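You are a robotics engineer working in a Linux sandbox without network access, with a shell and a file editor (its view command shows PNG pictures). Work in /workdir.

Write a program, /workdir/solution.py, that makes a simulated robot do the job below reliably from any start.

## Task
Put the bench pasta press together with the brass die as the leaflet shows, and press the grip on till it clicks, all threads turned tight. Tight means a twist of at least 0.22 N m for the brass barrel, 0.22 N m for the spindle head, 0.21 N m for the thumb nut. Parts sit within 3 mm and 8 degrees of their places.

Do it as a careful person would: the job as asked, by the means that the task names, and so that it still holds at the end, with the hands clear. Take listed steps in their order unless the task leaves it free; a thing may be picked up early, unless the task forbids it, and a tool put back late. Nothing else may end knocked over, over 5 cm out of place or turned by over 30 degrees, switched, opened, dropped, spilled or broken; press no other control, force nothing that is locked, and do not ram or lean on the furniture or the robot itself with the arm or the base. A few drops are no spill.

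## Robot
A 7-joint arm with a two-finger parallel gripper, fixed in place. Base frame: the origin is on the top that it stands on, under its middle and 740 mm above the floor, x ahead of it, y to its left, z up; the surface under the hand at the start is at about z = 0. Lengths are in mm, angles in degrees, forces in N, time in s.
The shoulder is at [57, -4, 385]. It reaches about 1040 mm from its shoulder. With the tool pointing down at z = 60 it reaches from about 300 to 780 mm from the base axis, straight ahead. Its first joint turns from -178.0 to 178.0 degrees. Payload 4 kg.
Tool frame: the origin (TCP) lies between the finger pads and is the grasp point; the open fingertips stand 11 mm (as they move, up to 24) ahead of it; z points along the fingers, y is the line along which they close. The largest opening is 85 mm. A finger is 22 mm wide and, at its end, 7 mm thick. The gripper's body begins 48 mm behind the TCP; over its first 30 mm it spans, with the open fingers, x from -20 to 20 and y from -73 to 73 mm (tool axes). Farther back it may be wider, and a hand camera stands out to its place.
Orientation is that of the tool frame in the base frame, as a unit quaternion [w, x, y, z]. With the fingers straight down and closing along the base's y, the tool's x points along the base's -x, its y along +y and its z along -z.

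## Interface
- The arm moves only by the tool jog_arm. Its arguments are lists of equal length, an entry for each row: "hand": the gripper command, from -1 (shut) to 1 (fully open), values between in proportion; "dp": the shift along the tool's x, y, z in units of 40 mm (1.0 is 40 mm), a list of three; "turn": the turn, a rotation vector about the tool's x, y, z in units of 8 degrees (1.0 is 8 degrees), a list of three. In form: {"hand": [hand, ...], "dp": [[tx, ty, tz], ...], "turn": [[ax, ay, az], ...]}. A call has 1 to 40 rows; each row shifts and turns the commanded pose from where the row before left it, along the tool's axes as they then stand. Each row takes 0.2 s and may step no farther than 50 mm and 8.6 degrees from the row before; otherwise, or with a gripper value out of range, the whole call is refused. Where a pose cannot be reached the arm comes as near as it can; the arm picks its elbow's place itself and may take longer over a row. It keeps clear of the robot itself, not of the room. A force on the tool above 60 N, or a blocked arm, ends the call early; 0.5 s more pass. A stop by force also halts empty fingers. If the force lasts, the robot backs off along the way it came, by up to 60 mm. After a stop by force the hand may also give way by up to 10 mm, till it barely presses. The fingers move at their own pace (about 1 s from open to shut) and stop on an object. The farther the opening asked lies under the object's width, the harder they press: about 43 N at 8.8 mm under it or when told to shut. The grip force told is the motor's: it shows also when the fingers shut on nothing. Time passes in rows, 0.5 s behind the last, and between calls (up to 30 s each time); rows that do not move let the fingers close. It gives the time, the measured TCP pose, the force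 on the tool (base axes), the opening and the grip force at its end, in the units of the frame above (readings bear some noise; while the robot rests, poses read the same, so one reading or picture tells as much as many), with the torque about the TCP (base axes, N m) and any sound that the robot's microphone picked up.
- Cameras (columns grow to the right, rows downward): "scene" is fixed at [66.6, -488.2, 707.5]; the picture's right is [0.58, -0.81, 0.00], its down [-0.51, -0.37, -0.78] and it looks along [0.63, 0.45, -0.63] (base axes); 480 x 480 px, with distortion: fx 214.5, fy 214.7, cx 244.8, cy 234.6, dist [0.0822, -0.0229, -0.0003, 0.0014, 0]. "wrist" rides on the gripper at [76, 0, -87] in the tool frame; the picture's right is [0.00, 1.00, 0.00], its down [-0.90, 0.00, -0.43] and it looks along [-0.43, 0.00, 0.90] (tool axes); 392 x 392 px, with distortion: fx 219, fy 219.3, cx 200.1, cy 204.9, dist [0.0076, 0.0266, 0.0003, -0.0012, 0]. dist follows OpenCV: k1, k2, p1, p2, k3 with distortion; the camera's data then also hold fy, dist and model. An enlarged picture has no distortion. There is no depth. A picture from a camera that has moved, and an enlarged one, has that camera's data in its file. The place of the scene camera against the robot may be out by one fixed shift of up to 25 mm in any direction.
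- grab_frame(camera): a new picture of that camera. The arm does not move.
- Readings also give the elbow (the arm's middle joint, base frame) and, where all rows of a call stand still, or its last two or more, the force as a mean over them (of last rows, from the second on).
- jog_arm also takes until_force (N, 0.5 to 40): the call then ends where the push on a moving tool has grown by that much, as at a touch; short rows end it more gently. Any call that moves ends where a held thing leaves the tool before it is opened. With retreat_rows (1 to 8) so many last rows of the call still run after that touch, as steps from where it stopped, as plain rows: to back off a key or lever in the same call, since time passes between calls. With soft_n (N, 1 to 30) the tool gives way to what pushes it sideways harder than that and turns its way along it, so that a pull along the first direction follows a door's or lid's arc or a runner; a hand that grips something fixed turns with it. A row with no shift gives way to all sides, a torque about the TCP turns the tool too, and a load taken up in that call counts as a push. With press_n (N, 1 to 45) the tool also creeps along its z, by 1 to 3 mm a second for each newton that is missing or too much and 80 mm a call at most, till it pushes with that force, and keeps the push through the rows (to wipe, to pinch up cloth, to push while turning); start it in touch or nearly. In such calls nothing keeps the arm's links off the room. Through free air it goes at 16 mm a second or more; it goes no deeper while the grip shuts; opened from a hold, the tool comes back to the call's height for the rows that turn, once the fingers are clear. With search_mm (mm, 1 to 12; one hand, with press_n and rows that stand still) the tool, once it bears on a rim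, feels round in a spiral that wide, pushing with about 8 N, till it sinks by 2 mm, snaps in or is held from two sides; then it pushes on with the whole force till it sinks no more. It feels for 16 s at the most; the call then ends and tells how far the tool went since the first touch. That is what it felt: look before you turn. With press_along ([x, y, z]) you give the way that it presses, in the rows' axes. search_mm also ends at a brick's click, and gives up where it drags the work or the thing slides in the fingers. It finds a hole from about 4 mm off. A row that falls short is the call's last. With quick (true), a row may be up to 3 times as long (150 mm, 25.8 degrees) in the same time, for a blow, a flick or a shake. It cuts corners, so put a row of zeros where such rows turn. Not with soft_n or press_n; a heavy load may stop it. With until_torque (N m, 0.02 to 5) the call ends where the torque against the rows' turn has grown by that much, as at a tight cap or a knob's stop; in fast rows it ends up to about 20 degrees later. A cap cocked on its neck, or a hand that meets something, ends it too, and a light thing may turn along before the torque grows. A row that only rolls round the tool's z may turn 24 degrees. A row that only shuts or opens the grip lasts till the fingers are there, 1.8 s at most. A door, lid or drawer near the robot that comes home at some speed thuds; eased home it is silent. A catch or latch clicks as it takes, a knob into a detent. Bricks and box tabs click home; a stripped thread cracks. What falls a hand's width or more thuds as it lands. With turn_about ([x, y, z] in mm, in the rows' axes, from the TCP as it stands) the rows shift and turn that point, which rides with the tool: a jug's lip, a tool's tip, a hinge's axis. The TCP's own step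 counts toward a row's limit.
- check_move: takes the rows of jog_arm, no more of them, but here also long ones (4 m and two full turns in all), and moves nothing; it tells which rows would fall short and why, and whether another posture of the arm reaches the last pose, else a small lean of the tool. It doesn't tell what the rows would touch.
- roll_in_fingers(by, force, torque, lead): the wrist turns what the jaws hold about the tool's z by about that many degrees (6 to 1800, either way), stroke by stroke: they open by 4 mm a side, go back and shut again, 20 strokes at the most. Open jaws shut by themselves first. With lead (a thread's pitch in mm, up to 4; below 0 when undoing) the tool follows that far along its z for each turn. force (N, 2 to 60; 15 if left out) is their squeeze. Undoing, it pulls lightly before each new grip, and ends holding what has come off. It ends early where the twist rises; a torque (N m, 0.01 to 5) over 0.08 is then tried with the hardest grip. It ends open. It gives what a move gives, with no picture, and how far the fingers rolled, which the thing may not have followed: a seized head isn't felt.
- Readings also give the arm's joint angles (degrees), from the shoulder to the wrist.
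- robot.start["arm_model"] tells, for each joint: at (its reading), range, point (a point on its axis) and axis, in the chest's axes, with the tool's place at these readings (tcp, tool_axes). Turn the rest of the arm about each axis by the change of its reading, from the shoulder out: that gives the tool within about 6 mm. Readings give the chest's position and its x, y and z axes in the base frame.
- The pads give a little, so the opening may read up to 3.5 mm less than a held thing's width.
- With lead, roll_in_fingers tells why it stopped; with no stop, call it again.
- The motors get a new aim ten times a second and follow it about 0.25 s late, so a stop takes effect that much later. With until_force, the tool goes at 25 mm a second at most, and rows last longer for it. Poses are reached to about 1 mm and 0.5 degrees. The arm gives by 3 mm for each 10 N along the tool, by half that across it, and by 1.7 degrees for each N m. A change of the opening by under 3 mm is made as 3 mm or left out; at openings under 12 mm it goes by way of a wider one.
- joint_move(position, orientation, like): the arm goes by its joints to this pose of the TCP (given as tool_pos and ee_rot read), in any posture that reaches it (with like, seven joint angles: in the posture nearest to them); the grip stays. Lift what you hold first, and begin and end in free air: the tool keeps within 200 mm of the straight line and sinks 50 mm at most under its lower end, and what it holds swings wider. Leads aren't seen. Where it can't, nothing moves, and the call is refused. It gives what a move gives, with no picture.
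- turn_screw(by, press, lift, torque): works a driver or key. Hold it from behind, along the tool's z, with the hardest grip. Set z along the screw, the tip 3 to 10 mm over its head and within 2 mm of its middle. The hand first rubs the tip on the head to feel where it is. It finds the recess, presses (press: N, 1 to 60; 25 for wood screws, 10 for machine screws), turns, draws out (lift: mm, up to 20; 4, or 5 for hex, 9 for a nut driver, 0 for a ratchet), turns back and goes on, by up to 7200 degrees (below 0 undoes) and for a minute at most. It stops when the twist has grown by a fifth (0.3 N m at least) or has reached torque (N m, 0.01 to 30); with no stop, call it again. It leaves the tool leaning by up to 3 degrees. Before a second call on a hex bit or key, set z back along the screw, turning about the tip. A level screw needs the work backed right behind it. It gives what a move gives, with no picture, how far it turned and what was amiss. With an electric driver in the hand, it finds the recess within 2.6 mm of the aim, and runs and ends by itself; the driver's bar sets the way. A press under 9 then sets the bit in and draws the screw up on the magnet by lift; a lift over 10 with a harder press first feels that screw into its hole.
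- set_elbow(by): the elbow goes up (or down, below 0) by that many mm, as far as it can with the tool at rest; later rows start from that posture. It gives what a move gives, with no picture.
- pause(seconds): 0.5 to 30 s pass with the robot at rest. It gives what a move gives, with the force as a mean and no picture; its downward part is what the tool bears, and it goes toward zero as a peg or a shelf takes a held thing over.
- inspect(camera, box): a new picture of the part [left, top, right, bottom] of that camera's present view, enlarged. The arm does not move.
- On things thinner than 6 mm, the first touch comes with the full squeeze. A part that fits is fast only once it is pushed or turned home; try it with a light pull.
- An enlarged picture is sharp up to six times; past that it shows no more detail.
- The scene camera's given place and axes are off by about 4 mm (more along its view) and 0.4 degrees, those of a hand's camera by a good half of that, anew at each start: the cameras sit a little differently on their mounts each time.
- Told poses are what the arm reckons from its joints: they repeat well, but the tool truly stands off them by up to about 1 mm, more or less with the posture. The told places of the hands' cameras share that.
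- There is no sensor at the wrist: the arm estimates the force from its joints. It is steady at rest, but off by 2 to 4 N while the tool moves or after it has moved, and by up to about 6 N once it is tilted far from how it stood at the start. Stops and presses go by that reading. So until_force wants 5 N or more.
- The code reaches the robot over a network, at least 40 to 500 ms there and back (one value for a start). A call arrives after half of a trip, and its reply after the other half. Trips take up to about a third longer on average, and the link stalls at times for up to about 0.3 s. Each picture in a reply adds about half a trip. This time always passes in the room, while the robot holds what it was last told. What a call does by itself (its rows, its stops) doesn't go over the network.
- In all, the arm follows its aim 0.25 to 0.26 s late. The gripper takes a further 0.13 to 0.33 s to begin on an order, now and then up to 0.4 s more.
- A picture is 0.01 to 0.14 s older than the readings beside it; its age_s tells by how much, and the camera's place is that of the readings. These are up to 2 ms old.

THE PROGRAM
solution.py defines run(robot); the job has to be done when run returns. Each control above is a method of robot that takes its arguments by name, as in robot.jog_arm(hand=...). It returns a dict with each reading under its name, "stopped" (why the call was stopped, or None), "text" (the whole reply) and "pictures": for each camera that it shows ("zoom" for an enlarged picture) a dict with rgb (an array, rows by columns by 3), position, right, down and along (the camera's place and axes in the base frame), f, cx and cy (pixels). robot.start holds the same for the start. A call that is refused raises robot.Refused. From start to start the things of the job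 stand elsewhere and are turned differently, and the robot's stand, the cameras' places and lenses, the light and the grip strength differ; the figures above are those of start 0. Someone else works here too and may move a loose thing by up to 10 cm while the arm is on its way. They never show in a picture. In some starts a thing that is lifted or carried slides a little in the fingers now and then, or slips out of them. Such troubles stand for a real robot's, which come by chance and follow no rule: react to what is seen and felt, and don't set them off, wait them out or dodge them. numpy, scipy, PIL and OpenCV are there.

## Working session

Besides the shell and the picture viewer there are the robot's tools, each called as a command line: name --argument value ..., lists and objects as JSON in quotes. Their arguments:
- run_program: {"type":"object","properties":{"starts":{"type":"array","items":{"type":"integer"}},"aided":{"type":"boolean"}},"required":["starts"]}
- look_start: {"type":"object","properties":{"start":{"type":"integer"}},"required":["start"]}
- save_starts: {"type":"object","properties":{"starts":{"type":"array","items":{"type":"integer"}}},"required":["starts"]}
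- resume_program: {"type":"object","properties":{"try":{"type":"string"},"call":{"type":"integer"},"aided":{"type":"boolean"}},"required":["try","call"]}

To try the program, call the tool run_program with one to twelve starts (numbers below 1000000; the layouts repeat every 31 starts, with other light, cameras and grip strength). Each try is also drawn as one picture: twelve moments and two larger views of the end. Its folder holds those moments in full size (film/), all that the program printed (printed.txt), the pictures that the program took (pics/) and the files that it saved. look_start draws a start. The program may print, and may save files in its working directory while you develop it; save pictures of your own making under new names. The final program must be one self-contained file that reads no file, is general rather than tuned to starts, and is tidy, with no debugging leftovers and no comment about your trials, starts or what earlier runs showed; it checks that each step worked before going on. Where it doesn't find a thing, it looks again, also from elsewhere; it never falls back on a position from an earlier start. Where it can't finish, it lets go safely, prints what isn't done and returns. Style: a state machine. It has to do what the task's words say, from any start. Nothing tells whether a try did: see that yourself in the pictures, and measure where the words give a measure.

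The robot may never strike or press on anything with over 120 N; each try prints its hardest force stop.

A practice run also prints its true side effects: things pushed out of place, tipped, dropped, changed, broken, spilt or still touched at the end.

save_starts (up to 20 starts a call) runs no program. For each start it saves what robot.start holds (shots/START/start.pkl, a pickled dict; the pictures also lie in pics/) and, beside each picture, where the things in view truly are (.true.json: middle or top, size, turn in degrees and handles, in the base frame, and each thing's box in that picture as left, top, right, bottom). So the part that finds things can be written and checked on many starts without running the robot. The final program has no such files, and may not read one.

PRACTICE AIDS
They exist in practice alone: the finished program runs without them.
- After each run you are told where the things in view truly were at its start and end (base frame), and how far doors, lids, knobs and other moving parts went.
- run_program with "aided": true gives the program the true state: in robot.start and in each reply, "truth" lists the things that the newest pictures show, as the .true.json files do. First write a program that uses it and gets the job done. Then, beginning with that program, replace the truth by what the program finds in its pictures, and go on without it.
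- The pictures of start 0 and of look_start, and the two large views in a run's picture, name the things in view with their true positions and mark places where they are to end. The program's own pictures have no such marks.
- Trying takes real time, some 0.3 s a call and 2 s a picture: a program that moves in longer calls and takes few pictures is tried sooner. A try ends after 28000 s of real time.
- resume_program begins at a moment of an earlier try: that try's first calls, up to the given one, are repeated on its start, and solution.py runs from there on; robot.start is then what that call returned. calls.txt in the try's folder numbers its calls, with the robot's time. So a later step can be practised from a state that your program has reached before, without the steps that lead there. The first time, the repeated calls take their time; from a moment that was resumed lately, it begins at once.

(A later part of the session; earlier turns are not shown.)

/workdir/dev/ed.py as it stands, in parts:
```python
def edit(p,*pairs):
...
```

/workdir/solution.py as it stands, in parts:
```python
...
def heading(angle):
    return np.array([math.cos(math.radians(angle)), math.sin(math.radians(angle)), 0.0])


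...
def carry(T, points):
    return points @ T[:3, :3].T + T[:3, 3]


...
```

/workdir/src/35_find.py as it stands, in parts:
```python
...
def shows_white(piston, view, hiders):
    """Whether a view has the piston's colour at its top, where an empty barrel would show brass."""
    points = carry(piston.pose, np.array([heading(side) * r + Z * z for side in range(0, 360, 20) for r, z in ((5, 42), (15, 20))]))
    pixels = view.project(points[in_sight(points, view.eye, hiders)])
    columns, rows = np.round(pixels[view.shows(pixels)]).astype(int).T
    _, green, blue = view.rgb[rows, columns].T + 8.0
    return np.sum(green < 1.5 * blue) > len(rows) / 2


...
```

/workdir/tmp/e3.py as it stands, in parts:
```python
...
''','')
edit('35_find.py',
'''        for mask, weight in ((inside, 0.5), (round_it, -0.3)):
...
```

View /workdir/tmp/m.png

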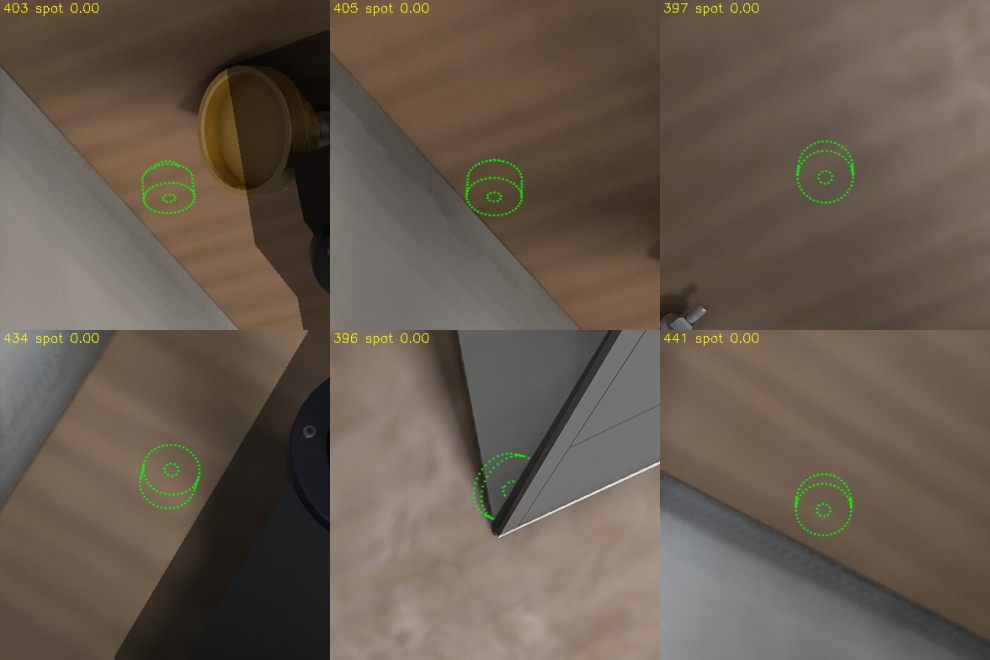

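```bash
cd /workdir && dev/build.sh final && python dev/lint.py; cat dev/lint.py; awk 'length>132{print FILENAME": "FNR": "length}' solution.py; wc -l solution.py; cat src/00_head.py src/40_kin.py src/45_space.py | grep -v '  #D$'
```

```text
long 806 points = carry(piston.pose, np.array([heading(side) * r + Z * z for side in range(0, 360, 
blank runs [] prints ['print("The press is together: its threads are tight and ', 'print(f"Not done: {\', \'.join(missing)}; {trouble}.")']
import ast,re,collections,builtins
src=open('/workdir/solution.py').read(); T=ast.parse(src)
loads=collections.Counter(); 
for n in ast.walk(T):
    if isinstance(n,ast.Name) and isinstance(n.ctx,ast.Load): loads[n.id]+=1
    if isinstance(n,ast.Attribute) and isinstance(n.ctx,ast.Load): loads[n.attr]+=1
defs=set()
for n in ast.walk(T):
    if isinstance(n,(ast.FunctionDef,ast.ClassDef)):
        defs.add(n.name)
        if not loads[n.name] and not n.name.startswith('__') and not loads[n.name.upper()]: print('unused def',n.name)
    if isinstance(n,ast.Attribute) and isinstance(n.ctx,ast.Store) and not loads[n.attr]: print('unused attr',n.attr)
    if isinstance(n,ast.alias):
        defs.add(n.asname or n.name)
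        if not loads[n.asname or n.name]: print('unused import',n.name)
    if isinstance(n,ast.Name) and isinstance(n.ctx,ast.Store): defs.add(n.id)
    if isinstance(n,ast.arg): defs.add(n.arg)
    if isinstance(n,ast.ExceptHandler) and n.name: defs.add(n.name)
for n in ast.walk(T):
    if isinstance(n,ast.Name) and isinstance(n.ctx,ast.Load) and n.id not in defs and not hasattr(builtins,n.id): print('undefined',n.id,n.lineno)
for n in T.body:
    for m in ([n] if not isinstance(n,ast.ClassDef) else n.body):
        if isinstance(m,(ast.Assign,ast.AnnAssign)):
            for t in ast.walk(m):
                if isinstance(t,ast.Name) and isinstance(t.ctx,ast.Store) and not loads[t.id]: print('unused const',t.id)
        if isinstance(m,ast.FunctionDef):
            L={x.id for x in ast.walk(m) if isinstance(x,ast.Name) and isinstance(x.ctx,ast.Load)}
            for x in ast.walk(m):
                if isinstance(x,ast.Name) and isinstance(x.ctx,ast.Store) and x.id not in L and x.id!='_': print('unused local',m.name,x.id)
                if isinstance(x,ast.arg) and x.arg not in L and x.arg!='self': print('unused arg',m.name,x.arg)
for i,l in enumerate(src.split('\n'),1):
    if len(l)>130: print('long',i,l.strip()[:90])
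    if l!=l.rstrip(): print('trailing',i)
print('blank runs',[src[:m.start()].count('\n') for m in re.finditer(r'\n{4,}',src)], 'prints',re.findall(r'print\(.{0,50}',src))
2337 solution.py
"""Puts the bench pasta press together: die, barrel, piston, spindle head, crank, nut, grip.

Lengths are in mm and angles in degrees. A pose is a 4 x 4 matrix in the base frame.
"""
import math
from collections import Counter
from contextlib import suppress
from dataclasses import dataclass, replace
from enum import Enum, auto
from functools import cache

import cv2
import numpy as np
from scipy.spatial.transform import Rotation as Rot

X, Y, Z = np.eye(3)


# ---------------------------------------------------------------- poses

def unit(v):
    v = np.asarray(v, float)
    return v / np.maximum(np.linalg.norm(v, axis=-1, keepdims=True), 1e-9)


def wrap(angle, period=360):
    return (angle + period / 2) % period - period / 2


def turn(axis, angle):
    return Rot.from_rotvec(unit(axis) * math.radians(angle)).as_matrix()


def heading(angle):
    return np.array([math.cos(math.radians(angle)), math.sin(math.radians(angle)), 0.0])


def bearing(v):
    return math.degrees(math.atan2(v[1], v[0]))


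def angle_between(a, b):
    return math.degrees(math.acos(np.clip(unit(a) @ unit(b), -1, 1)))


def axes_from(z, x):
    """Axes with the given z, their x as near to the given one as can be."""
    z = unit(z)
    x = unit(x - z * (z @ x))
    return np.column_stack([x, np.cross(z, x), z])


def pose(place=(0, 0, 0), axes=None):
    T = np.eye(4)
    T[:3, 3] = place
    if axes is not None:
        T[:3, :3] = axes
    return T


def about(point, rotation):
    """The motion that turns the world about a point."""
    return pose(point - rotation @ point, rotation)


def inverse(T):
    return np.linalg.inv(T)


def carry(T, points):
    return points @ T[:3, :3].T + T[:3, 3]


def gap(A, B):
    """How far apart two poses are, in mm and in degrees."""
    swing = Rot.from_matrix(A[:3, :3].T @ B[:3, :3]).magnitude()
    return np.linalg.norm(A[:3, 3] - B[:3, 3]), math.degrees(swing)


def twist(x):
    """The pose for a shift x[:3] and a rotation vector x[3:] in degrees."""
    return pose(x[:3], Rot.from_rotvec(np.radians(x[3:])).as_matrix())


def spread_over(length, spacing):
    """Evenly spaced fractions of a length."""
    count = max(1, round(length / spacing))
    return (np.arange(count) + 0.5) / count


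# ---------------------------------------------------------------- the arm as a model

POST_BEARING = 126.0


class Kinematics:
    """The arm's forward and inverse kinematics, for many postures at once; its first joint ends at the post of its mount."""

    def __init__(self, start):
        model = start["arm_model"]
        chest = np.array(start["chest position"])
        self.home = np.array(model["at"])
        self.low, self.high = np.array(model["range"]).T
        self.high[0] = POST_BEARING
        self.points = np.array(model["point"]) + chest
        self.axes = np.array([unit(a) for a in model["axis"]])
        self.tcp = np.array(model["tcp"]) + chest
        self.tool = Rot.from_matrix(np.array(model["tool_axes"]).T).as_matrix()
        _, tool, joints, _ = self.forward(np.zeros((1, 7)))
        self.upright_tool = tool[0]
        self.shoulder = np.append(joints[0, 0, :2], joints[0, 1, 2])
        self.upper = joints[0, 3, 2] - joints[0, 1, 2]
        self.fore = joints[0, 5, 2] - joints[0, 3, 2]
        self.hand = np.linalg.norm(self.tcp - self.points[5])

    def forward(self, q):
        """Tool places, tool axes, joint places and joint axes for postures q."""
        turn = np.tile(np.eye(3), (len(q), 1, 1))
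        shift = np.zeros((len(q), 3))
        joints, axes = [], []
        for point, axis, angle in zip(self.points, self.axes, np.radians(q - self.home).T):
            joints.append(turn @ point + shift)
            axes.append(turn @ axis)
            turn = turn @ Rot.from_rotvec(angle[:, None] * axis).as_matrix()
            shift = joints[-1] - turn @ point
        return turn @ self.tcp + shift, turn @ self.tool, np.stack(joints, 1), np.stack(axes, 1)

    def tools(self, q):
        T = np.tile(np.eye(4), (len(q), 1, 1))
        T[:, :3, 3], T[:, :3, :3] = self.forward(q)[:2]
        return T

    def polish(self, q, p, R, rounds=4):
        """The postures nearest to q that reach the poses, and which of them truly do."""
        for _ in range(rounds + 1):
            at, tool, joints, axes = self.forward(q)
            error = np.hstack([(p - at) / 300, Rot.from_matrix(R @ tool.transpose(0, 2, 1)).as_rotvec()])
            J = np.concatenate([np.cross(axes, at[:, None] - joints) / 300, axes], 2)
            step = J @ np.linalg.solve(J.transpose(0, 2, 1) @ J + 1e-4 * np.eye(6), error[..., None])
            q = q + np.clip(np.degrees(step[..., 0]), -20, 20)
        return q, np.abs(error).max(1) < 2e-3

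    def margin(self, q):
        return np.minimum(q - self.low, self.high - q)

    def strain(self, q):
        """How awkward postures are: joints near their ends, the elbow far out, the wrist or the arm straight."""
        tight = np.maximum(1 - self.margin(q) / 22, 0)
        return (3 * (tight ** 2).sum(1) + (q[:, 2] / 90) ** 2 + (q[:, 1] < 0) + (q[:, 4] / 200) ** 4 + 0.3 * (q[:, 5] < 0)
                + np.maximum(1 - np.abs(q[:, 5]) / 20, 0) + np.maximum(1 - q[:, 3] / 35, 0))

    def effort(self, q, start):
        """The strain of postures, with the trouble of getting to them."""
        return self.strain(q) + np.abs(q - start).max(1) / 400 + 0.5 * (q[:, 5] * start[5] < 0)

    def postures(self, tools, swivels=(0, -18, 18, -36, 36)):
        """All postures that reach the tool poses, with the index of the pose of each."""
        tools = np.reshape(tools, (-1, 4, 4))
        p, R = tools[:, :3, 3], tools[:, :3, :3]
        reach = p - self.hand * R[:, :, 2] - self.shoulder
        span = np.linalg.norm(reach, axis=1)
        index = np.repeat(np.flatnonzero((span < self.upper + self.fore - 2) & (span > 230)), len(swivels))
        if not len(index):
            return np.zeros((0, 7)), index
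        reach, span = reach[index], span[index]
        swivel = np.resize(np.radians(swivels), len(index))
        bend = np.arccos((span ** 2 - self.upper ** 2 - self.fore ** 2) / (2 * self.upper * self.fore))
        rise = np.arcsin(self.fore * np.sin(bend) / span)
        aim = np.column_stack([np.arctan2(reach[:, 1], reach[:, 0]), np.arccos(reach[:, 2] / span), swivel])
        upper = Rot.from_euler("ZYZ", aim) * Rot.from_euler("Y", -rise[:, None])
        wrist = (upper * Rot.from_euler("Y", bend[:, None])).inv() * Rot.from_matrix(R[index] @ self.upright_tool.T)
        both = lambda r: [r.as_euler("ZYZ", degrees=True) * [1, s, 1] + [t, 0, t] for s, t in ((1, 0), (-1, 180))]
        q = np.vstack([np.column_stack([a, np.degrees(bend), b]) for a in both(upper) for b in both(wrist)])
        q = wrap(q * [1, 1, -1, 1, -1, 1, -1])
        index = np.tile(index, 4)
        facing = np.abs(q[:, 2]) < 100
        q, index = q[facing], index[facing]
        q, good = self.polish(q, p[index], R[index])
        q = wrap(q)
        good &= self.margin(q).min(1) > 2
        return q[good], index[good]


# ---------------------------------------------------------------- the room that the arm needs

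WIDEST = 85.0
PAD_LENGTH = 37.5
PAD_WIDTH = 22.0
LIMB_RADIUS = 55.0
CAMERA_PLACE = np.array([76.0, 0.0, -87.0])


def fingertip(opening):
    """How far the fingertips stand ahead of the TCP at an opening."""
    return math.sqrt(57.15 ** 2 - (opening / 2 - 5.1) ** 2) - 32.8


@cache
def hand_balls(opening):
    """Balls (x, y, z, radius) that fill out the hand and its cameras, in the tool frame."""
    y, tip = opening / 2, fingertip(opening)
    elbow = (57 + opening / 14, -64 - opening / 3.5)
    fourfold = [((x, y + 3.5, tip - 3), (x, y + 3.5, tip - 34), 3.5) for x in (2.7, 8)] + [
        ((2, y + 8, tip - 11), (2, y + 8, tip - 40), 6),
        ((9, y + 7.6, tip - 43), (9, y + 25, tip - 49), 7),
        ((8, y + 25, tip - 49), (8, *elbow), 7.5),
        ((13, y + 6, tip - 55), (13, 12.7, -80), 7.5),
        ((6, 10, -62), (6, 28, -84), 15)]
    rods = [(np.multiply(a, m), np.multiply(b, m), r) for a, b, r in fourfold
            for m in ((1, 1, 1), (1, -1, 1), (-1, 1, 1), (-1, -1, 1))]
    rods += [((0, 0, -128), (0, 0, -240), 41), ((0, 0, -250), (0, 0, -310), 50),
             ((-25, 0, -112), (25, 0, -112), 16), ((-42, -7, -95), (-42, 7, -95), 16), ((-42, 0, -110), (-42, 0, -112), 19),
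             ((78, -10, -99), (78, 10, -99), 21), ((50, 0, -115), (52, 0, -115), 14), ((58, -32, -152), (58, 32, -152), 21)]
    return np.vstack([np.column_stack([np.linspace(a, b, n), np.full(n, r)]) for a, b, r in rods
                      for n in [math.ceil(math.dist(a, b) / max(1.1 * r, 8)) + 1]])


def fingers(tool, opening):
    """The hand as it stands in its own camera's way."""
    y, tip = opening / 2, fingertip(opening)
    knuckle, elbow = np.array([y + 7.6, tip - 47.2]), np.array([57 + opening / 14, -64 - opening / 3.5])
    solids = [Block((-20, -32, -100), (20, 32, -50))]
    for side in (-1, 1):
        solids += [Block((-11, side * y, tip - PAD_LENGTH), (11, side * (y + 7), tip)),
                   Block((-8, side * (y + 2), tip - 45), (8, side * (y + 14), tip - 6)),
                   Link(knuckle * [side, 1], (side * 12.7, -80), 19.5, 6.5),
                   Link(knuckle * [side, 1], (knuckle + [18, -2]) * [side, 1], 15, 8),
                   Link((knuckle + [18, -2]) * [side, 1], elbow * [side, 1], 15, 8)]
    return Thing(Shape("fingers", "black", *solids), tool)


def clearance(centres, radii, things, within=30.0):
    """For each set of balls, the least room to some things, counted up to `within`."""
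    room = np.full(len(centres), within)
    for thing in things:
        room = np.minimum(room, (thing.distance(centres, within + radii) - radii).min(1))
    return room


def place_balls(tools, balls):
    return balls[:, :3] @ tools[:, :3, :3].transpose(0, 2, 1) + tools[:, None, :3, 3]


def hand_room(tools, opening, things, table=True):
    """For each tool pose, the hand's least room to some things and to the table."""
    balls = hand_balls(opening)
    centres = place_balls(np.reshape(tools, (-1, 4, 4)), balls)
    room = clearance(centres, balls[:, 3], things)
    leeway = np.where(balls[:, 3] < 6.5, 1.5, -3.0)
    return np.minimum(room, (centres[..., 2] - balls[:, 3] + leeway).min(1)) if table else room


def limb_centres(model, q):
    """For each posture, the centres of balls that fill out the elbow and the forearm."""
    joints = model.forward(q)[2]
    return np.stack([joints[:, a] + s * (joints[:, b] - joints[:, a])
                     for a, b, shares in ((1, 3, (0.5, 0.75)), (3, 5, np.linspace(0, 1, 7))) for s in shares], 1)


def arm_room(model, q, things):
    """For each posture, the least room round the elbow and the forearm."""
    centres = limb_centres(model, q)
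    return np.minimum(clearance(centres, LIMB_RADIUS, things), centres[..., 2].min(1) - LIMB_RADIUS)


def self_room(model, q):
    """For each posture, about how much room the hand has to the upper arm."""
    p, R, joints, _ = model.forward(q)
    centres = p[:, None] + np.array([[0, 0, 20], [0, 0, -100], [55, 0, -110], [0, 0, -220]]) @ R.transpose(0, 2, 1)
    link = joints[:, 3, None] - joints[:, 1, None]
    offset = centres - joints[:, 1, None]
    share = np.clip((offset * link).sum(2) / (link ** 2).sum(2), 0, 1)
    return np.linalg.norm(offset - share[..., None] * link, axis=2).min(1) - 110


class Router:
    """Finds ways through joint space that keep the arm and what it holds off the things about."""

    ROOM = 25.0

    def __init__(self, model, things, opening, held=None):
        self.model, self.things = model, things
        self.balls = hand_balls(opening)
        if held is not None:
            skin = carry(held.pose, held.shape.corners[::3])
            self.balls = np.vstack([self.balls, np.column_stack([skin, np.full(len(skin), 3.0)])])

    def tool_room(self, tools):
        """For each tool pose, the least room round the hand and what it holds."""
        centres, radii = place_balls(tools, self.balls), self.balls[:, 3]
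        return np.minimum(clearance(centres, radii, self.things), (centres[..., 2] - radii).min(1))

    def rooms(self, q):
        """For each posture, the room that hand and arm have to each of the things, to the table and to each other."""
        columns = [np.minimum(self_room(self.model, q), 30)]
        for centres, radii in ((place_balls(self.model.tools(q), self.balls), self.balls[:, 3]),
                               (limb_centres(self.model, q), LIMB_RADIUS)):
            columns += [clearance(centres, radii, [thing]) for thing in self.things]
            columns.append(np.minimum((centres[..., 2] - radii).min(1), 30))
        return np.column_stack(columns)

    def clear(self, a, b):
        """Whether the straight way from a to b is free; next to its ends it may be as tight as they are."""
        q = np.linspace(a, b, int(np.abs(b - a).max() / 2) + 3)
        rooms, marks = self.rooms(q), place_balls(self.model.tools(q), np.array([Z * 0, CAMERA_PLACE]))
        way = np.append(0, np.cumsum(np.linalg.norm(np.diff(marks, axis=0), axis=2).max(1)))[:, None]
        need = np.minimum(rooms[0] + 0.1 * way, rooms[-1] + 0.1 * (way[-1] - way)) - 2
        return bool(np.all(rooms >= np.minimum(need, self.ROOM)))

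    def step_out(self, q, far=60.0):
        """The posture a short way from q that gives the most room and height, with the hand turned alike; or None."""
        p, R = self.model.forward(q[None])[:2]
        ways = np.array([Z, -R[0, :, 2], *(unit(heading(side) + Z * rise) for rise in (2, 0.6, 0) for side in range(0, 360, 45))])
        steps, good = self.model.polish(np.tile(q, (len(ways), 1)), p + far * ways, R, 6)
        good &= (self.model.margin(steps).min(1) > 1) & (np.abs(steps - q).max(1) < 45)
        merits = self.rooms(steps).sum(1) + 25 * ways[:, 2] - 10 * self.model.strain(steps)
        return next((steps[k] for k in np.argsort(-merits) if good[k] and self.clear(q, steps[k])), None)

    def shortened(self, stops):
        """The stops after the first that can't be left out of a free way."""
        kept, at = [], 0
        while at < len(stops) - 1:
            at = next((k for k in range(len(stops) - 1, at + 1, -1) if self.clear(stops[at], stops[k])), at + 1)
            kept.append(stops[at])
        return kept

    def route(self, a, b):
        """The postures to pass on the way from a to b, or None."""
        if self.rooms(b[None]).min() < 1.5:
            return None
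        if self.clear(a, b):
            return [b]
        outs, ins = [a], [b]
        for _ in range(5):
            for chain, other in ((outs, ins), (ins, outs)):
                step = self.step_out(chain[-1])
                if step is not None:
                    chain.append(step)
                    if self.clear(step, other[-1]):
                        return self.shortened(outs + ins[::-1])
        for shoulder, elbow in ((10, 75), (0, 50)):
            stops = [outs[-1], *(np.array([q[0], shoulder, 0, elbow, *q[4:]]) for q in (outs[-1], ins[-1])), ins[-1]]
            if all(self.clear(p, q) for p, q in zip(stops, stops[1:])):
                return self.shortened(outs + stops[1:3] + ins[::-1])
        return None
```

```bash
cd /workdir && cat src/50_arm.py src/60_plan.py | grep -v '  #D$'
```

```text
# ---------------------------------------------------------------- the arm itself

class Setback(Exception):
    """A step did not go as planned."""


class Refusal(Setback):
    """The robot would not take an order."""


class Arm:
    """Moves the robot, and takes pictures with the hand's camera."""

    ROW_TIME = 0.2

    def __init__(self, robot):
        self.robot = robot
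        self.reading = robot.start
        self.model = Kinematics(robot.start)
        self.asked_opening = WIDEST
        self.aim = self.tool
        self.lens = robot.start["pictures"]["wrist"]
        self.told_mount = inverse(self.tool) @ self.camera_of(self.lens)
        self.mount_error = np.eye(4)
        self.heard = ""

    @staticmethod
    def camera_of(picture):
        axes = np.column_stack([picture["right"], picture["down"], picture["along"]])
        return pose(picture["position"], Rot.from_matrix(axes).as_matrix())

    @property
    def tool(self):
        w, x, y, z = self.reading["ee_rot"]
        return pose(self.reading["tool_pos"], Rot.from_quat([x, y, z, w]).as_matrix())

    @property
    def joints(self):
        return np.array(self.reading["joint angles"])

    @property
    def opening(self):
        return self.reading["opening"]

    @property
    def mount(self):
        """The camera's pose in the tool frame."""
        return self.told_mount @ self.mount_error

    def call(self, control, **arguments):
        """Runs one of the robot's controls; gives the reason why it was stopped, if it was."""
        try:
            self.reading = getattr(self.robot, control)(**arguments)
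        except self.robot.Refused as refusal:
            raise Refusal(f"{control} was refused: {refusal}") from refusal
        self.heard += str(self.reading.get("heard") or "")
        return self.reading["stopped"] or next((line for line in self.reading if line.startswith("out of reach")), None)

    def jog(self, steps, **options):
        """Runs rows, each given as a shift in mm and a rotation vector in degrees along the tool's axes."""
        steps = np.reshape(steps, (-1, 6))
        hand = float(np.clip(2 * self.asked_opening / WIDEST - 1, -1, 1))
        for first in range(0, len(steps), 40):
            rows = steps[first:first + 40]
            stopped = self.call("jog_arm", hand=[hand] * len(rows), dp=(rows[:, :3] / 40).tolist(),
                                turn=(rows[:, 3:] / 8).tolist(), **options)
            if stopped or "press_n" in options:
                self.aim = self.tool
            else:
                for row in rows:
                    self.aim = self.aim @ twist(row)
            if stopped:
                return stopped
        return None

    def glide(self, goal, speed=100.0, **options):
        """Goes to a tool pose in a straight line."""
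        change = inverse(self.aim) @ goal
        swing = Rot.from_matrix(change[:3, :3]).as_rotvec(degrees=True)
        far, wide = gap(self.aim, goal)
        count = max(1, math.ceil(far / (speed * self.ROW_TIME)), math.ceil(wide / 6))
        steps = [np.append(change[:3, 3] @ Rot.from_rotvec(swing * k / count, degrees=True).as_matrix(), swing) / count
                 for k in range(count)]
        return self.jog(steps, **options)

    def set_opening(self, opening):
        self.asked_opening = float(np.clip(opening, 0, WIDEST))
        self.jog(np.zeros((3, 6)))

    def swing(self, q):
        """Goes by the joints to a posture; tells whether the robot found a way."""
        goal = self.model.tools(q[None])[0]
        x, y, z, w = Rot.from_matrix(goal[:3, :3]).as_quat().tolist()
        try:
            stopped = self.call("joint_move", position=goal[:3, 3].tolist(), orientation=[w, x, y, z], like=q.tolist())
        except Refusal:
            return False
        self.aim = self.tool if stopped else goal
        if stopped:
            raise Setback(f"the arm was stopped on its way: {stopped}")
        return True

    def trail(self, q):
        """Leads the tool by rows along the way that a joint move to the posture q would give it."""
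        path = np.linspace(self.joints, q, 100)
        tools, steps, at, last = self.model.tools(path), [], self.aim, 0
        for k in range(1, len(path)):
            ahead = min(k + 1, len(path) - 1)
            far, wide = gap(at, tools[ahead])
            if k == ahead or far > 38 or wide > 7.5 or np.abs(path[ahead] - path[last]).max() > 9:
                change = inverse(at) @ tools[k]
                steps.append(np.append(change[:3, 3], Rot.from_matrix(change[:3, :3]).as_rotvec(degrees=True)))
                at, last = tools[k], k
        stopped = self.jog(steps)
        if stopped:
            raise Setback(f"the arm was stopped on its way: {stopped}")

    def advance(self, q, halvings=2):
        """Goes to a posture; where the robot finds no way it does so by halves, and in the end by rows."""
        if self.swing(q):
            return
        if halvings:
            self.advance((self.joints + q) / 2, halvings - 1)
            self.advance(q, halvings - 1)
        else:
            self.trail(q)
            if np.abs(self.joints - q).max() > 8:
                self.swing(q)

    def follow(self, stops):
        """Passes through postures, in legs that keep the tool near a straight line; tells whether the arm kept to them."""
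        start = self.joints
        for stop in stops:
            for legs in range(1, 9):
                path = self.model.forward(np.linspace(start, stop, 8 * legs + 1))[0]
                pieces = [path[8 * k:8 * k + 9] for k in range(legs)]
                if all(np.linalg.norm(p - np.linspace(p[0], p[-1], 9), axis=1).max() < 120
                       and p[:, 2].min() > min(p[0, 2], p[-1, 2]) - 25 for p in pieces):
                    break
            for q in np.linspace(start, stop, legs + 1)[1:]:
                self.advance(q)
                if np.abs(self.joints - q).max() > 25:
                    return False
            start = stop
        return True

    def rewind(self, tool, posture):
        """Turns the hand round its own axis to a pose, and brings the arm back to a posture like the given one."""
        legs = math.ceil(np.abs(self.joints - posture)[:6].max() / 13 + 0.01)
        q = np.linspace(self.joints, posture, legs + 1)[1:]
        axes = [axes_from(tool[:3, 2], R[:, 0]) for R in self.model.forward(q)[1][:-1]] + [tool[:3, :3]]
        for via, R in zip(self.model.polish(q, tool[:3, 3], np.array(axes))[0], axes):
            if not self.swing(via):
                self.glide(pose(tool[:3, 3], R))

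    def stroke(self, angle, **options):
        """Turns what lies between the jaws and lets go of it; gives the reason why it ended early, if it did."""
        stopped = self.call("roll_in_fingers", by=angle, force=25, **options)
        self.aim, self.asked_opening = self.tool, self.opening
        return stopped

    def picture(self, point=None, radius=None):
        """A view from the hand's camera: all that it sees, or enlarged round a point."""
        size = np.array(self.lens["rgb"].shape[1::-1])
        middle, half = size / 2, size.min() / 2 - 1
        if point is not None:
            local = carry(inverse(self.tool @ self.mount), point)
            scale = self.lens["f"] / max(local[2], 30)
            half = np.clip(radius * scale, size.min() / 12, half)
            middle = np.clip([self.lens["cx"], self.lens["cy"]] + scale * local[:2], half, size - 1 - half)
        box = [int(round(v)) for v in (*(middle - half), *(middle + half))]
        reply = self.robot.inspect(camera="wrist", box=box)
        shot = reply["pictures"]["zoom"]
        view = View(shot["rgb"], shot["f"], (shot["cx"] - 0.5, shot["cy"] - 0.5), self.camera_of(shot) @ self.mount_error)
        view.blocked = view.cover([fingers(self.tool, self.opening)], border=round(2 + shot["f"] / 150))
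        return view


# ---------------------------------------------------------------- planning grasps

STAND_OFF = 55.0
LIFT = 30.0
PUSHES = 55.0, 25.0
BEST_REACH = 520.0
DOWN = axes_from(-Z, -X)


@dataclass(eq=False)
class Hold:
    """The tool's pose in a part's frame and the width between the pads; `sway` adds to the cost if the part lies."""

    tool: np.ndarray
    width: float
    cost: float = 0.0
    sway: float = 0.0

    def spun(self, angle):
        return replace(self, tool=pose(axes=turn(Z, angle)) @ self.tool)

    def doubted(self, failed):
        """This hold, dearer for each of some failed holds that leaned alike."""
        return replace(self, cost=self.cost + 1.5 * sum(self.tool[2, :3] @ other.tool[2, :3] > 0.95 for other in failed))

    def level(self, tools, slope):
        """At which tool poses the jaws are level enough to take or leave the part; those on its faces may stand in any way."""
        return (np.abs(tools[:, 2, 1]) < slope) | (abs(self.tool[2, 1]) > 0.9)

    def depths(self, points):
        """How far inside the outline of the pads some points of the part lie."""
        x, _, z = carry(inverse(self.tool), points).T
        behind = fingertip(self.width) - z
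        return np.min([PAD_WIDTH / 2 - np.abs(x), behind, PAD_LENGTH - behind], axis=0)


def hold_at(point, width, bite, pitch=0.0):
    """The hold with a point `bite` behind the fingertips, the tool leaning by `pitch` from the part's axis."""
    axes = turn(Y, pitch) @ DOWN
    return Hold(pose(point - axes[:, 2] * (fingertip(width) - bite), axes), width)


def clear_of_part(shape, holds):
    """Those of some holds of one width in which the hand touches the part with the pads alone."""
    if not holds:
        return []
    part, width = [Thing(shape, pose(Z * 1000))], holds[0].width
    tools = part[0].pose @ np.array([hold.tool for hold in holds])
    knuckles = hand_balls(width)[hand_balls(width)[:, 3] >= 7]
    free = (hand_room(tools, width + 4, part) > 1) & (clearance(place_balls(tools, knuckles), knuckles[:, 3], part) > 4)
    for back in (0, 15, 30):
        free &= hand_room(tools @ pose(-Z * back), min(width + 12, WIDEST), part) > 3
    return [hold for hold, ok in zip(holds, free) if ok]


def round_holds(shape, seats, balance, weight):
    """The sound holds on a round part; a seat is a stretch (low, high, width) that the pads can bear on."""
    holds = []
    for low, high, width in seats:
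        line = np.arange(low + 0.5, high)[:, None] * Z
        for pitch in range(-180, 180, 10):
            for bite in (2, 5, 8, 12, 17):
                found = []
                for height in np.arange(low - 6, high + 7, 2.5):
                    hold = hold_at(Z * height, width, bite, pitch)
                    depths = hold.depths(line)
                    contact = line[depths > 0.5, 2]
                    if len(contact) >= 7 and depths.max() >= 4:
                        hides_seat = angle_between(carry(hold.tool, CAMERA_PLACE), Z) < 18
                        hold.cost = 12 / len(contact) + 3 / depths.max() + 0.3 * hides_seat
                        hold.sway = (weight * (contact.mean() - balance) / len(contact) / 8) ** 2
                        found.append(hold)
                found = clear_of_part(shape, [hold for hold in found if hold.sway < 5])
                if found:
                    holds += dict.fromkeys([min(found, key=lambda hold: hold.cost + hold.sway),
                                            found[0], found[len(found) // 2], found[-1]])
    return holds


def crank_holds():
    """The sound holds across the crank's width, which bear a push best near its hole, and those across its thickness."""
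    flank = np.array([(x, 0, z) for x in range(-15, 100, 2) for z in (1, 3, 5, 7, 9)], float)
    holds = []
    for x in (18, 30, 44, 60, 74):
        for pitch in range(-180, 180, 15):
            for bite in (2, 4, 7):
                hold = hold_at(np.array([x, 0, 5]), 24, bite, pitch)
                area = 4 * np.count_nonzero(hold.depths(flank) >= 0)
                for side, doubt in ((0, 0), (180, 0.3)):
                    holds.append(Hold(hold.tool @ pose(axes=turn(Z, side)), 24, 100 / area + x / 50 + doubt))
    on_faces = [Hold(pose((x, 0, 5), turn(X, roll)) @ hold_at(Z * 0, 10, 2, pitch).spun(side).tool, 10, 1 + x / 50)
                for x in (44, 56, 68) for roll in (-90, 90) for pitch in (0, -20, 20, -40, 40) for side in (0, 180)]
    return clear_of_part(CRANK, holds) + clear_of_part(CRANK, on_faces)


# For each round part: the stretches that the pads can bear on, the height of its centre of weight, and its weight in N.
SEATS = {
    DIE: ([(6, 17.5, 53)], 10, 2.5), BARREL: ([(28, 96, 54.8)], 38, 4), PISTON: ([(20, 42, 18), (2, 19, 47)], 14, 0.6),
    HEAD: ([(17.5, 37.6, 39), (0, 16, 64.8), (38, 66.5, 14)], 24, 4), NUT: ([(7, 19, 27.6)], 12, 0.2),
    GRIP: ([(30, 50, 26.5)], 28, 0.2)}


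@cache
def holds_on(shape):
    """The holds in which a part can be mounted."""
    return crank_holds() if shape is CRANK else round_holds(shape, *SEATS[shape])


@cache
def carrying_holds_on(shape):
    """The holds in which a part can be moved on the table; the crank can also be taken by its pin."""
    if shape is not CRANK:
        return holds_on(shape)
    on_pin = [Hold(pose(X * CRANK_THROW) @ hold_at(Z * 22, 8, bite, pitch).spun(side).tool, 8, 3 + abs(heading(side)[0]))
              for pitch, bite in ((0, 8), (-20, 5), (20, 5), (-40, 2), (40, 2)) for side in range(0, 360, 30)]
    return holds_on(CRANK) + clear_of_part(CRANK, on_pin)


@dataclass
class Reach:
    """A way to take hold of a thing or to let go of it."""

    tool: np.ndarray
    posture: np.ndarray
    opening: float
    cost: float


@dataclass
class Transfer:
    """How a part is taken so that it can be set down again."""

    hold: Hold
    take: Reach
    cost: float


@dataclass
class Push:
    """Where the shut fingers go behind a thing, and the shift with which they push it along."""

    tool: np.ndarray
    posture: np.ndarray
    shift: np.ndarray
    cost: float


def unhandiness(points):
    """How far points on the table lie outside the band that the arm reaches best, or towards the post that bars its way."""
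    x, y = points[..., 0], points[..., 1]
    return np.maximum(np.abs(np.hypot(x, y) - BEST_REACH) - 120, 0) + np.maximum(150 - x, 0) * (y > 0)


def lean_cost(tools):
    """Nothing for a tool that points down, one for a level one, and much more for one that points up."""
    return (1 + tools[..., 2, 2]) ** 2 + 10 * np.maximum(tools[..., 2, 2] - 0.2, 0)


class Planner:
    """Chooses grasps and set-downs that the arm can reach among the things about."""

    def __init__(self, model, things):
        self.model, self.things = model, things

    def reaches(self, tools, width, start):
        """For each tool pose the best Reach from a posture, or None; the hand must be free to back out, the arm also to rise."""
        result = [None] * len(tools)
        above_table = lambda at, wide: np.minimum(hand_room(at, wide, []), hand_room(at @ pose(-Z * STAND_OFF), wide, [])) > 3.5
        live = np.flatnonzero(above_table(tools, width))
        room, opening = np.full(len(live), -np.inf), np.zeros(len(live))
        for wide in np.minimum(width + np.array([22, 11]), WIDEST):
            tight = np.flatnonzero(room < 6)
            at = tools[live[tight]]
            free = np.min([hand_room(at @ pose(-Z * STAND_OFF * share), wide, self.things, table=False)
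                           for share in (0, 0.3, 0.6, 1)], axis=0)
            better = above_table(at, wide) & (free > room[tight] + 1)
            room[tight[better]], opening[tight[better]] = free[better], wide
        live, opening, room = live[room > 2], opening[room > 2], room[room > 2]
        q, index = self.model.postures(tools[live])
        if not len(q):
            return result
        at = tools[live][index]
        strain = self.model.strain(q)
        for way in (at @ pose(-Z * STAND_OFF), pose(Z * LIFT) @ at):
            moved, good = self.model.polish(q, way[:, :3, 3], way[:, :3, :3], 3)
            good &= (self.model.margin(moved).min(1) > 4) & (arm_room(self.model, moved, self.things) > 10)
            strain = np.where(good, np.maximum(strain, self.model.strain(moved)), np.inf)
        strain[(arm_room(self.model, q, self.things) < 15) | (self_room(self.model, q) < 30)] = np.inf
        cost = strain + 1.5 * np.maximum(1 - room[index] / 14, 0) ** 2 + 0.3 * (opening[index] < width + 15)
        cost += np.abs(q - start).max(1) / 300
        for k in np.argsort(-cost):
            if np.isfinite(cost[k]):
                result[live[index[k]]] = Reach(at[k], q[k], opening[index[k]], cost[k] + lean_cost(at[k]))
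        return result

    @staticmethod
    def hold_cost(thing, hold):
        return hold.cost + hold.sway * (1 - max(thing.axis[2], 0) ** 2)

    def take(self, thing, hold, start, shunned):
        """The best way to take a thing with a hold, turned round the thing's axis if it is round; or None."""
        spins = [hold] if thing.shape is CRANK else [hold.spun(angle) for angle in range(0, 360, 15)]
        tools = thing.pose @ np.array([spun.tool for spun in spins])
        usable = np.flatnonzero(hold.level(tools, 0.45) & (tools[:, 2, 2] < -0.1))
        found = [(spins[k], reach) for k, reach in zip(usable, self.reaches(tools[usable], hold.width, start)) if reach]
        for _, reach in found:
            alike = [np.linalg.norm(reach.tool[:3, 3] - tool[:3, 3]) < 12 and abs(reach.tool[:3, 1] @ tool[:3, 1]) > 0.9
                     for tool in shunned]
            reach.cost += self.hold_cost(thing, hold) + 3 * reach.tool[2, 1] ** 2 + 2 * sum(alike)
        return min(found, key=lambda entry: entry[1].cost, default=None)

    def set_down(self, hold, goals, start):
        """The best Reach that leaves a held part at one of some poses, or None."""
        tools = goals @ hold.tool
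        reaches = self.reaches(tools[hold.level(tools, 0.2)], hold.width, start)
        return min(filter(None, reaches), key=lambda reach: reach.cost, default=None)

    def transfer(self, thing, holds, goals, start, shunned):
        """The cheapest Transfer found that takes a thing to one of some poses, or None."""
        spins = np.array([pose(axes=turn(Z, angle)) for angle in range(0, 1 if thing.shape is CRANK else 360, 15)])

        def least_lean(poses, hold):
            tools = (poses @ hold.tool).reshape(-1, 4, 4)
            tools = tools[hold.level(tools, 0.45)]
            tools = tools[np.argsort(lean_cost(tools), kind="stable")[:24:3]]
            free = hand_room(tools, min(hold.width + 11, WIDEST), self.things) > 2
            return lean_cost(tools[free]).min(initial=np.inf)

        bounds = [self.hold_cost(thing, hold) + least_lean(thing.pose @ spins, hold) + least_lean(goals, hold) for hold in holds]
        best = None
        for k in np.argsort(bounds):
            if bounds[k] >= (best.cost - 0.7 if best else np.inf):
                break
            taken = self.take(thing, holds[k], start, shunned)
            leave = taken and self.set_down(taken[0], goals, taken[1].posture)
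            if leave and (best is None or taken[1].cost + leave.cost < best.cost):
                best = Transfer(*taken, taken[1].cost + leave.cost)
        return best

    def push(self, thing, start):
        """The best Push with the shut fingers that moves a thing towards open room and easy reach, or None."""
        skin, options = carry(thing.pose, thing.shape.corners), []
        axes = np.array([turn(Z, side) @ turn(Y, lean) @ turn(Z, roll) @ DOWN for lean in (0, 20, 40, 55, 68)
                         for side in range(0, 360 if lean else 90, 30) for roll in range(0, 360, 90)])
        headroom = lambda shift: clearance(skin[:, None] + Z * 75 + shift, 0.0, self.things, 50.0).mean()
        balls = hand_balls(0)
        tools = np.array([pose(-R[:, 2] * fingertip(0), R) for R in axes])
        tools[:, 2, 3] += 4 - (place_balls(tools, balls)[..., 2] - balls[:, 3])[:, balls[:, 3] < 6.5].min(1)
        for way, far in ((heading(side), far) for side in range(0, 360, 20) for far in PUSHES):
            rooms = clearance(skin + np.linspace(0, far, 5)[:, None, None] * way, 0.0, self.things, 70.0)
            gain = (rooms[-1] - rooms[0]) / 20 + (headroom(far * way) - headroom(0)) / 10
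            gain += (unhandiness(thing.middle) - unhandiness(thing.middle + far * way)) / 30
            if rooms.min() < min(rooms[0], 3) - 1 or gain < 0.1:
                continue
            behind = pose(thing.middle * [1, 1, 0] + way * (((skin - thing.middle) @ way).min() - 16)) @ tools
            shift = way * (far + 10)
            for motion in (pose(), pose(-Z * STAND_OFF / 2), pose(-Z * STAND_OFF)):
                behind = behind[hand_room(behind @ motion, 0, [thing, *self.things]) > 2.5]
            for share in (0.3, 0.6, 1):
                behind = behind[hand_room(pose(shift * share) @ behind, 0, self.things) > 2.5]
            q, index = self.model.postures(behind)
            if len(q):
                end, good = self.model.polish(q, behind[index, :3, 3] + shift, behind[index, :3, :3])
                good &= (self.model.margin(end).min(1) > 4) & (self_room(self.model, q) > 30)
                good &= np.minimum(arm_room(self.model, q, self.things), arm_room(self.model, end, self.things)) > 15
                costs = self.model.effort(q, start) + lean_cost(behind[index]) - gain
                options += [Push(behind[index[k]], q[k], shift, costs[k]) for k in np.flatnonzero(good)]
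        return min(options, key=lambda push: push.cost, default=None)


def viewpoints(point, distance, slant):
    """Tool poses whose camera sees a point clear of the fingers, with how far each is from the distance and slant asked."""
    tools, misses = [], []
    for side in range(0, 360, 30):
        for lean in (-50, -38, -25, -12, 0, 12, 25, 38, 50):
            for aside in (2, 13, 24):
                for far in (distance, distance + 70, distance + 160):
                    axes = turn(Z, side) @ turn(Y, aside - lean) @ DOWN
                    eye = point + far * turn(Z, side) @ turn(Y, -lean) @ Z
                    tools.append(pose(eye - axes @ CAMERA_PLACE, axes))
                    misses.append(abs(abs(lean) - slant) / 12 + (far - distance) / 80 + abs(aside - 13) / 60)
    return np.array(tools), np.array(misses)
```

```bash
cd /workdir && python - <<'E'
import sys; sys.path.insert(0,'dev')
from ed import edit
edit('35_find.py','''    points = carry(piston.pose, np.array([heading(side) * r + Z * z for side in range(0, 360, 20) for r, z in ((5, 42), (15, 20))]))
''','''    circles = [heading(side) * r + Z * z for side in range(0, 360, 20) for r, z in ((5, 42), (15, 20))]
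    points = carry(piston.pose, np.array(circles))
''')
E
dev/build.sh final && python dev/lint.py && grep -c '#D\|log(\|note(.[a-z]*.,\|pickle\|open(' solution.py; python -c "import solution" && md5sum solution.py && cp solution.py data/final_a.py
```

```text
blank runs [] prints ['print("The press is together: its threads are tight and ', 'print(f"Not done: {\', \'.join(missing)}; {trouble}.")']
3
9a92389611898e218113153170f8ced5  solution.py
```

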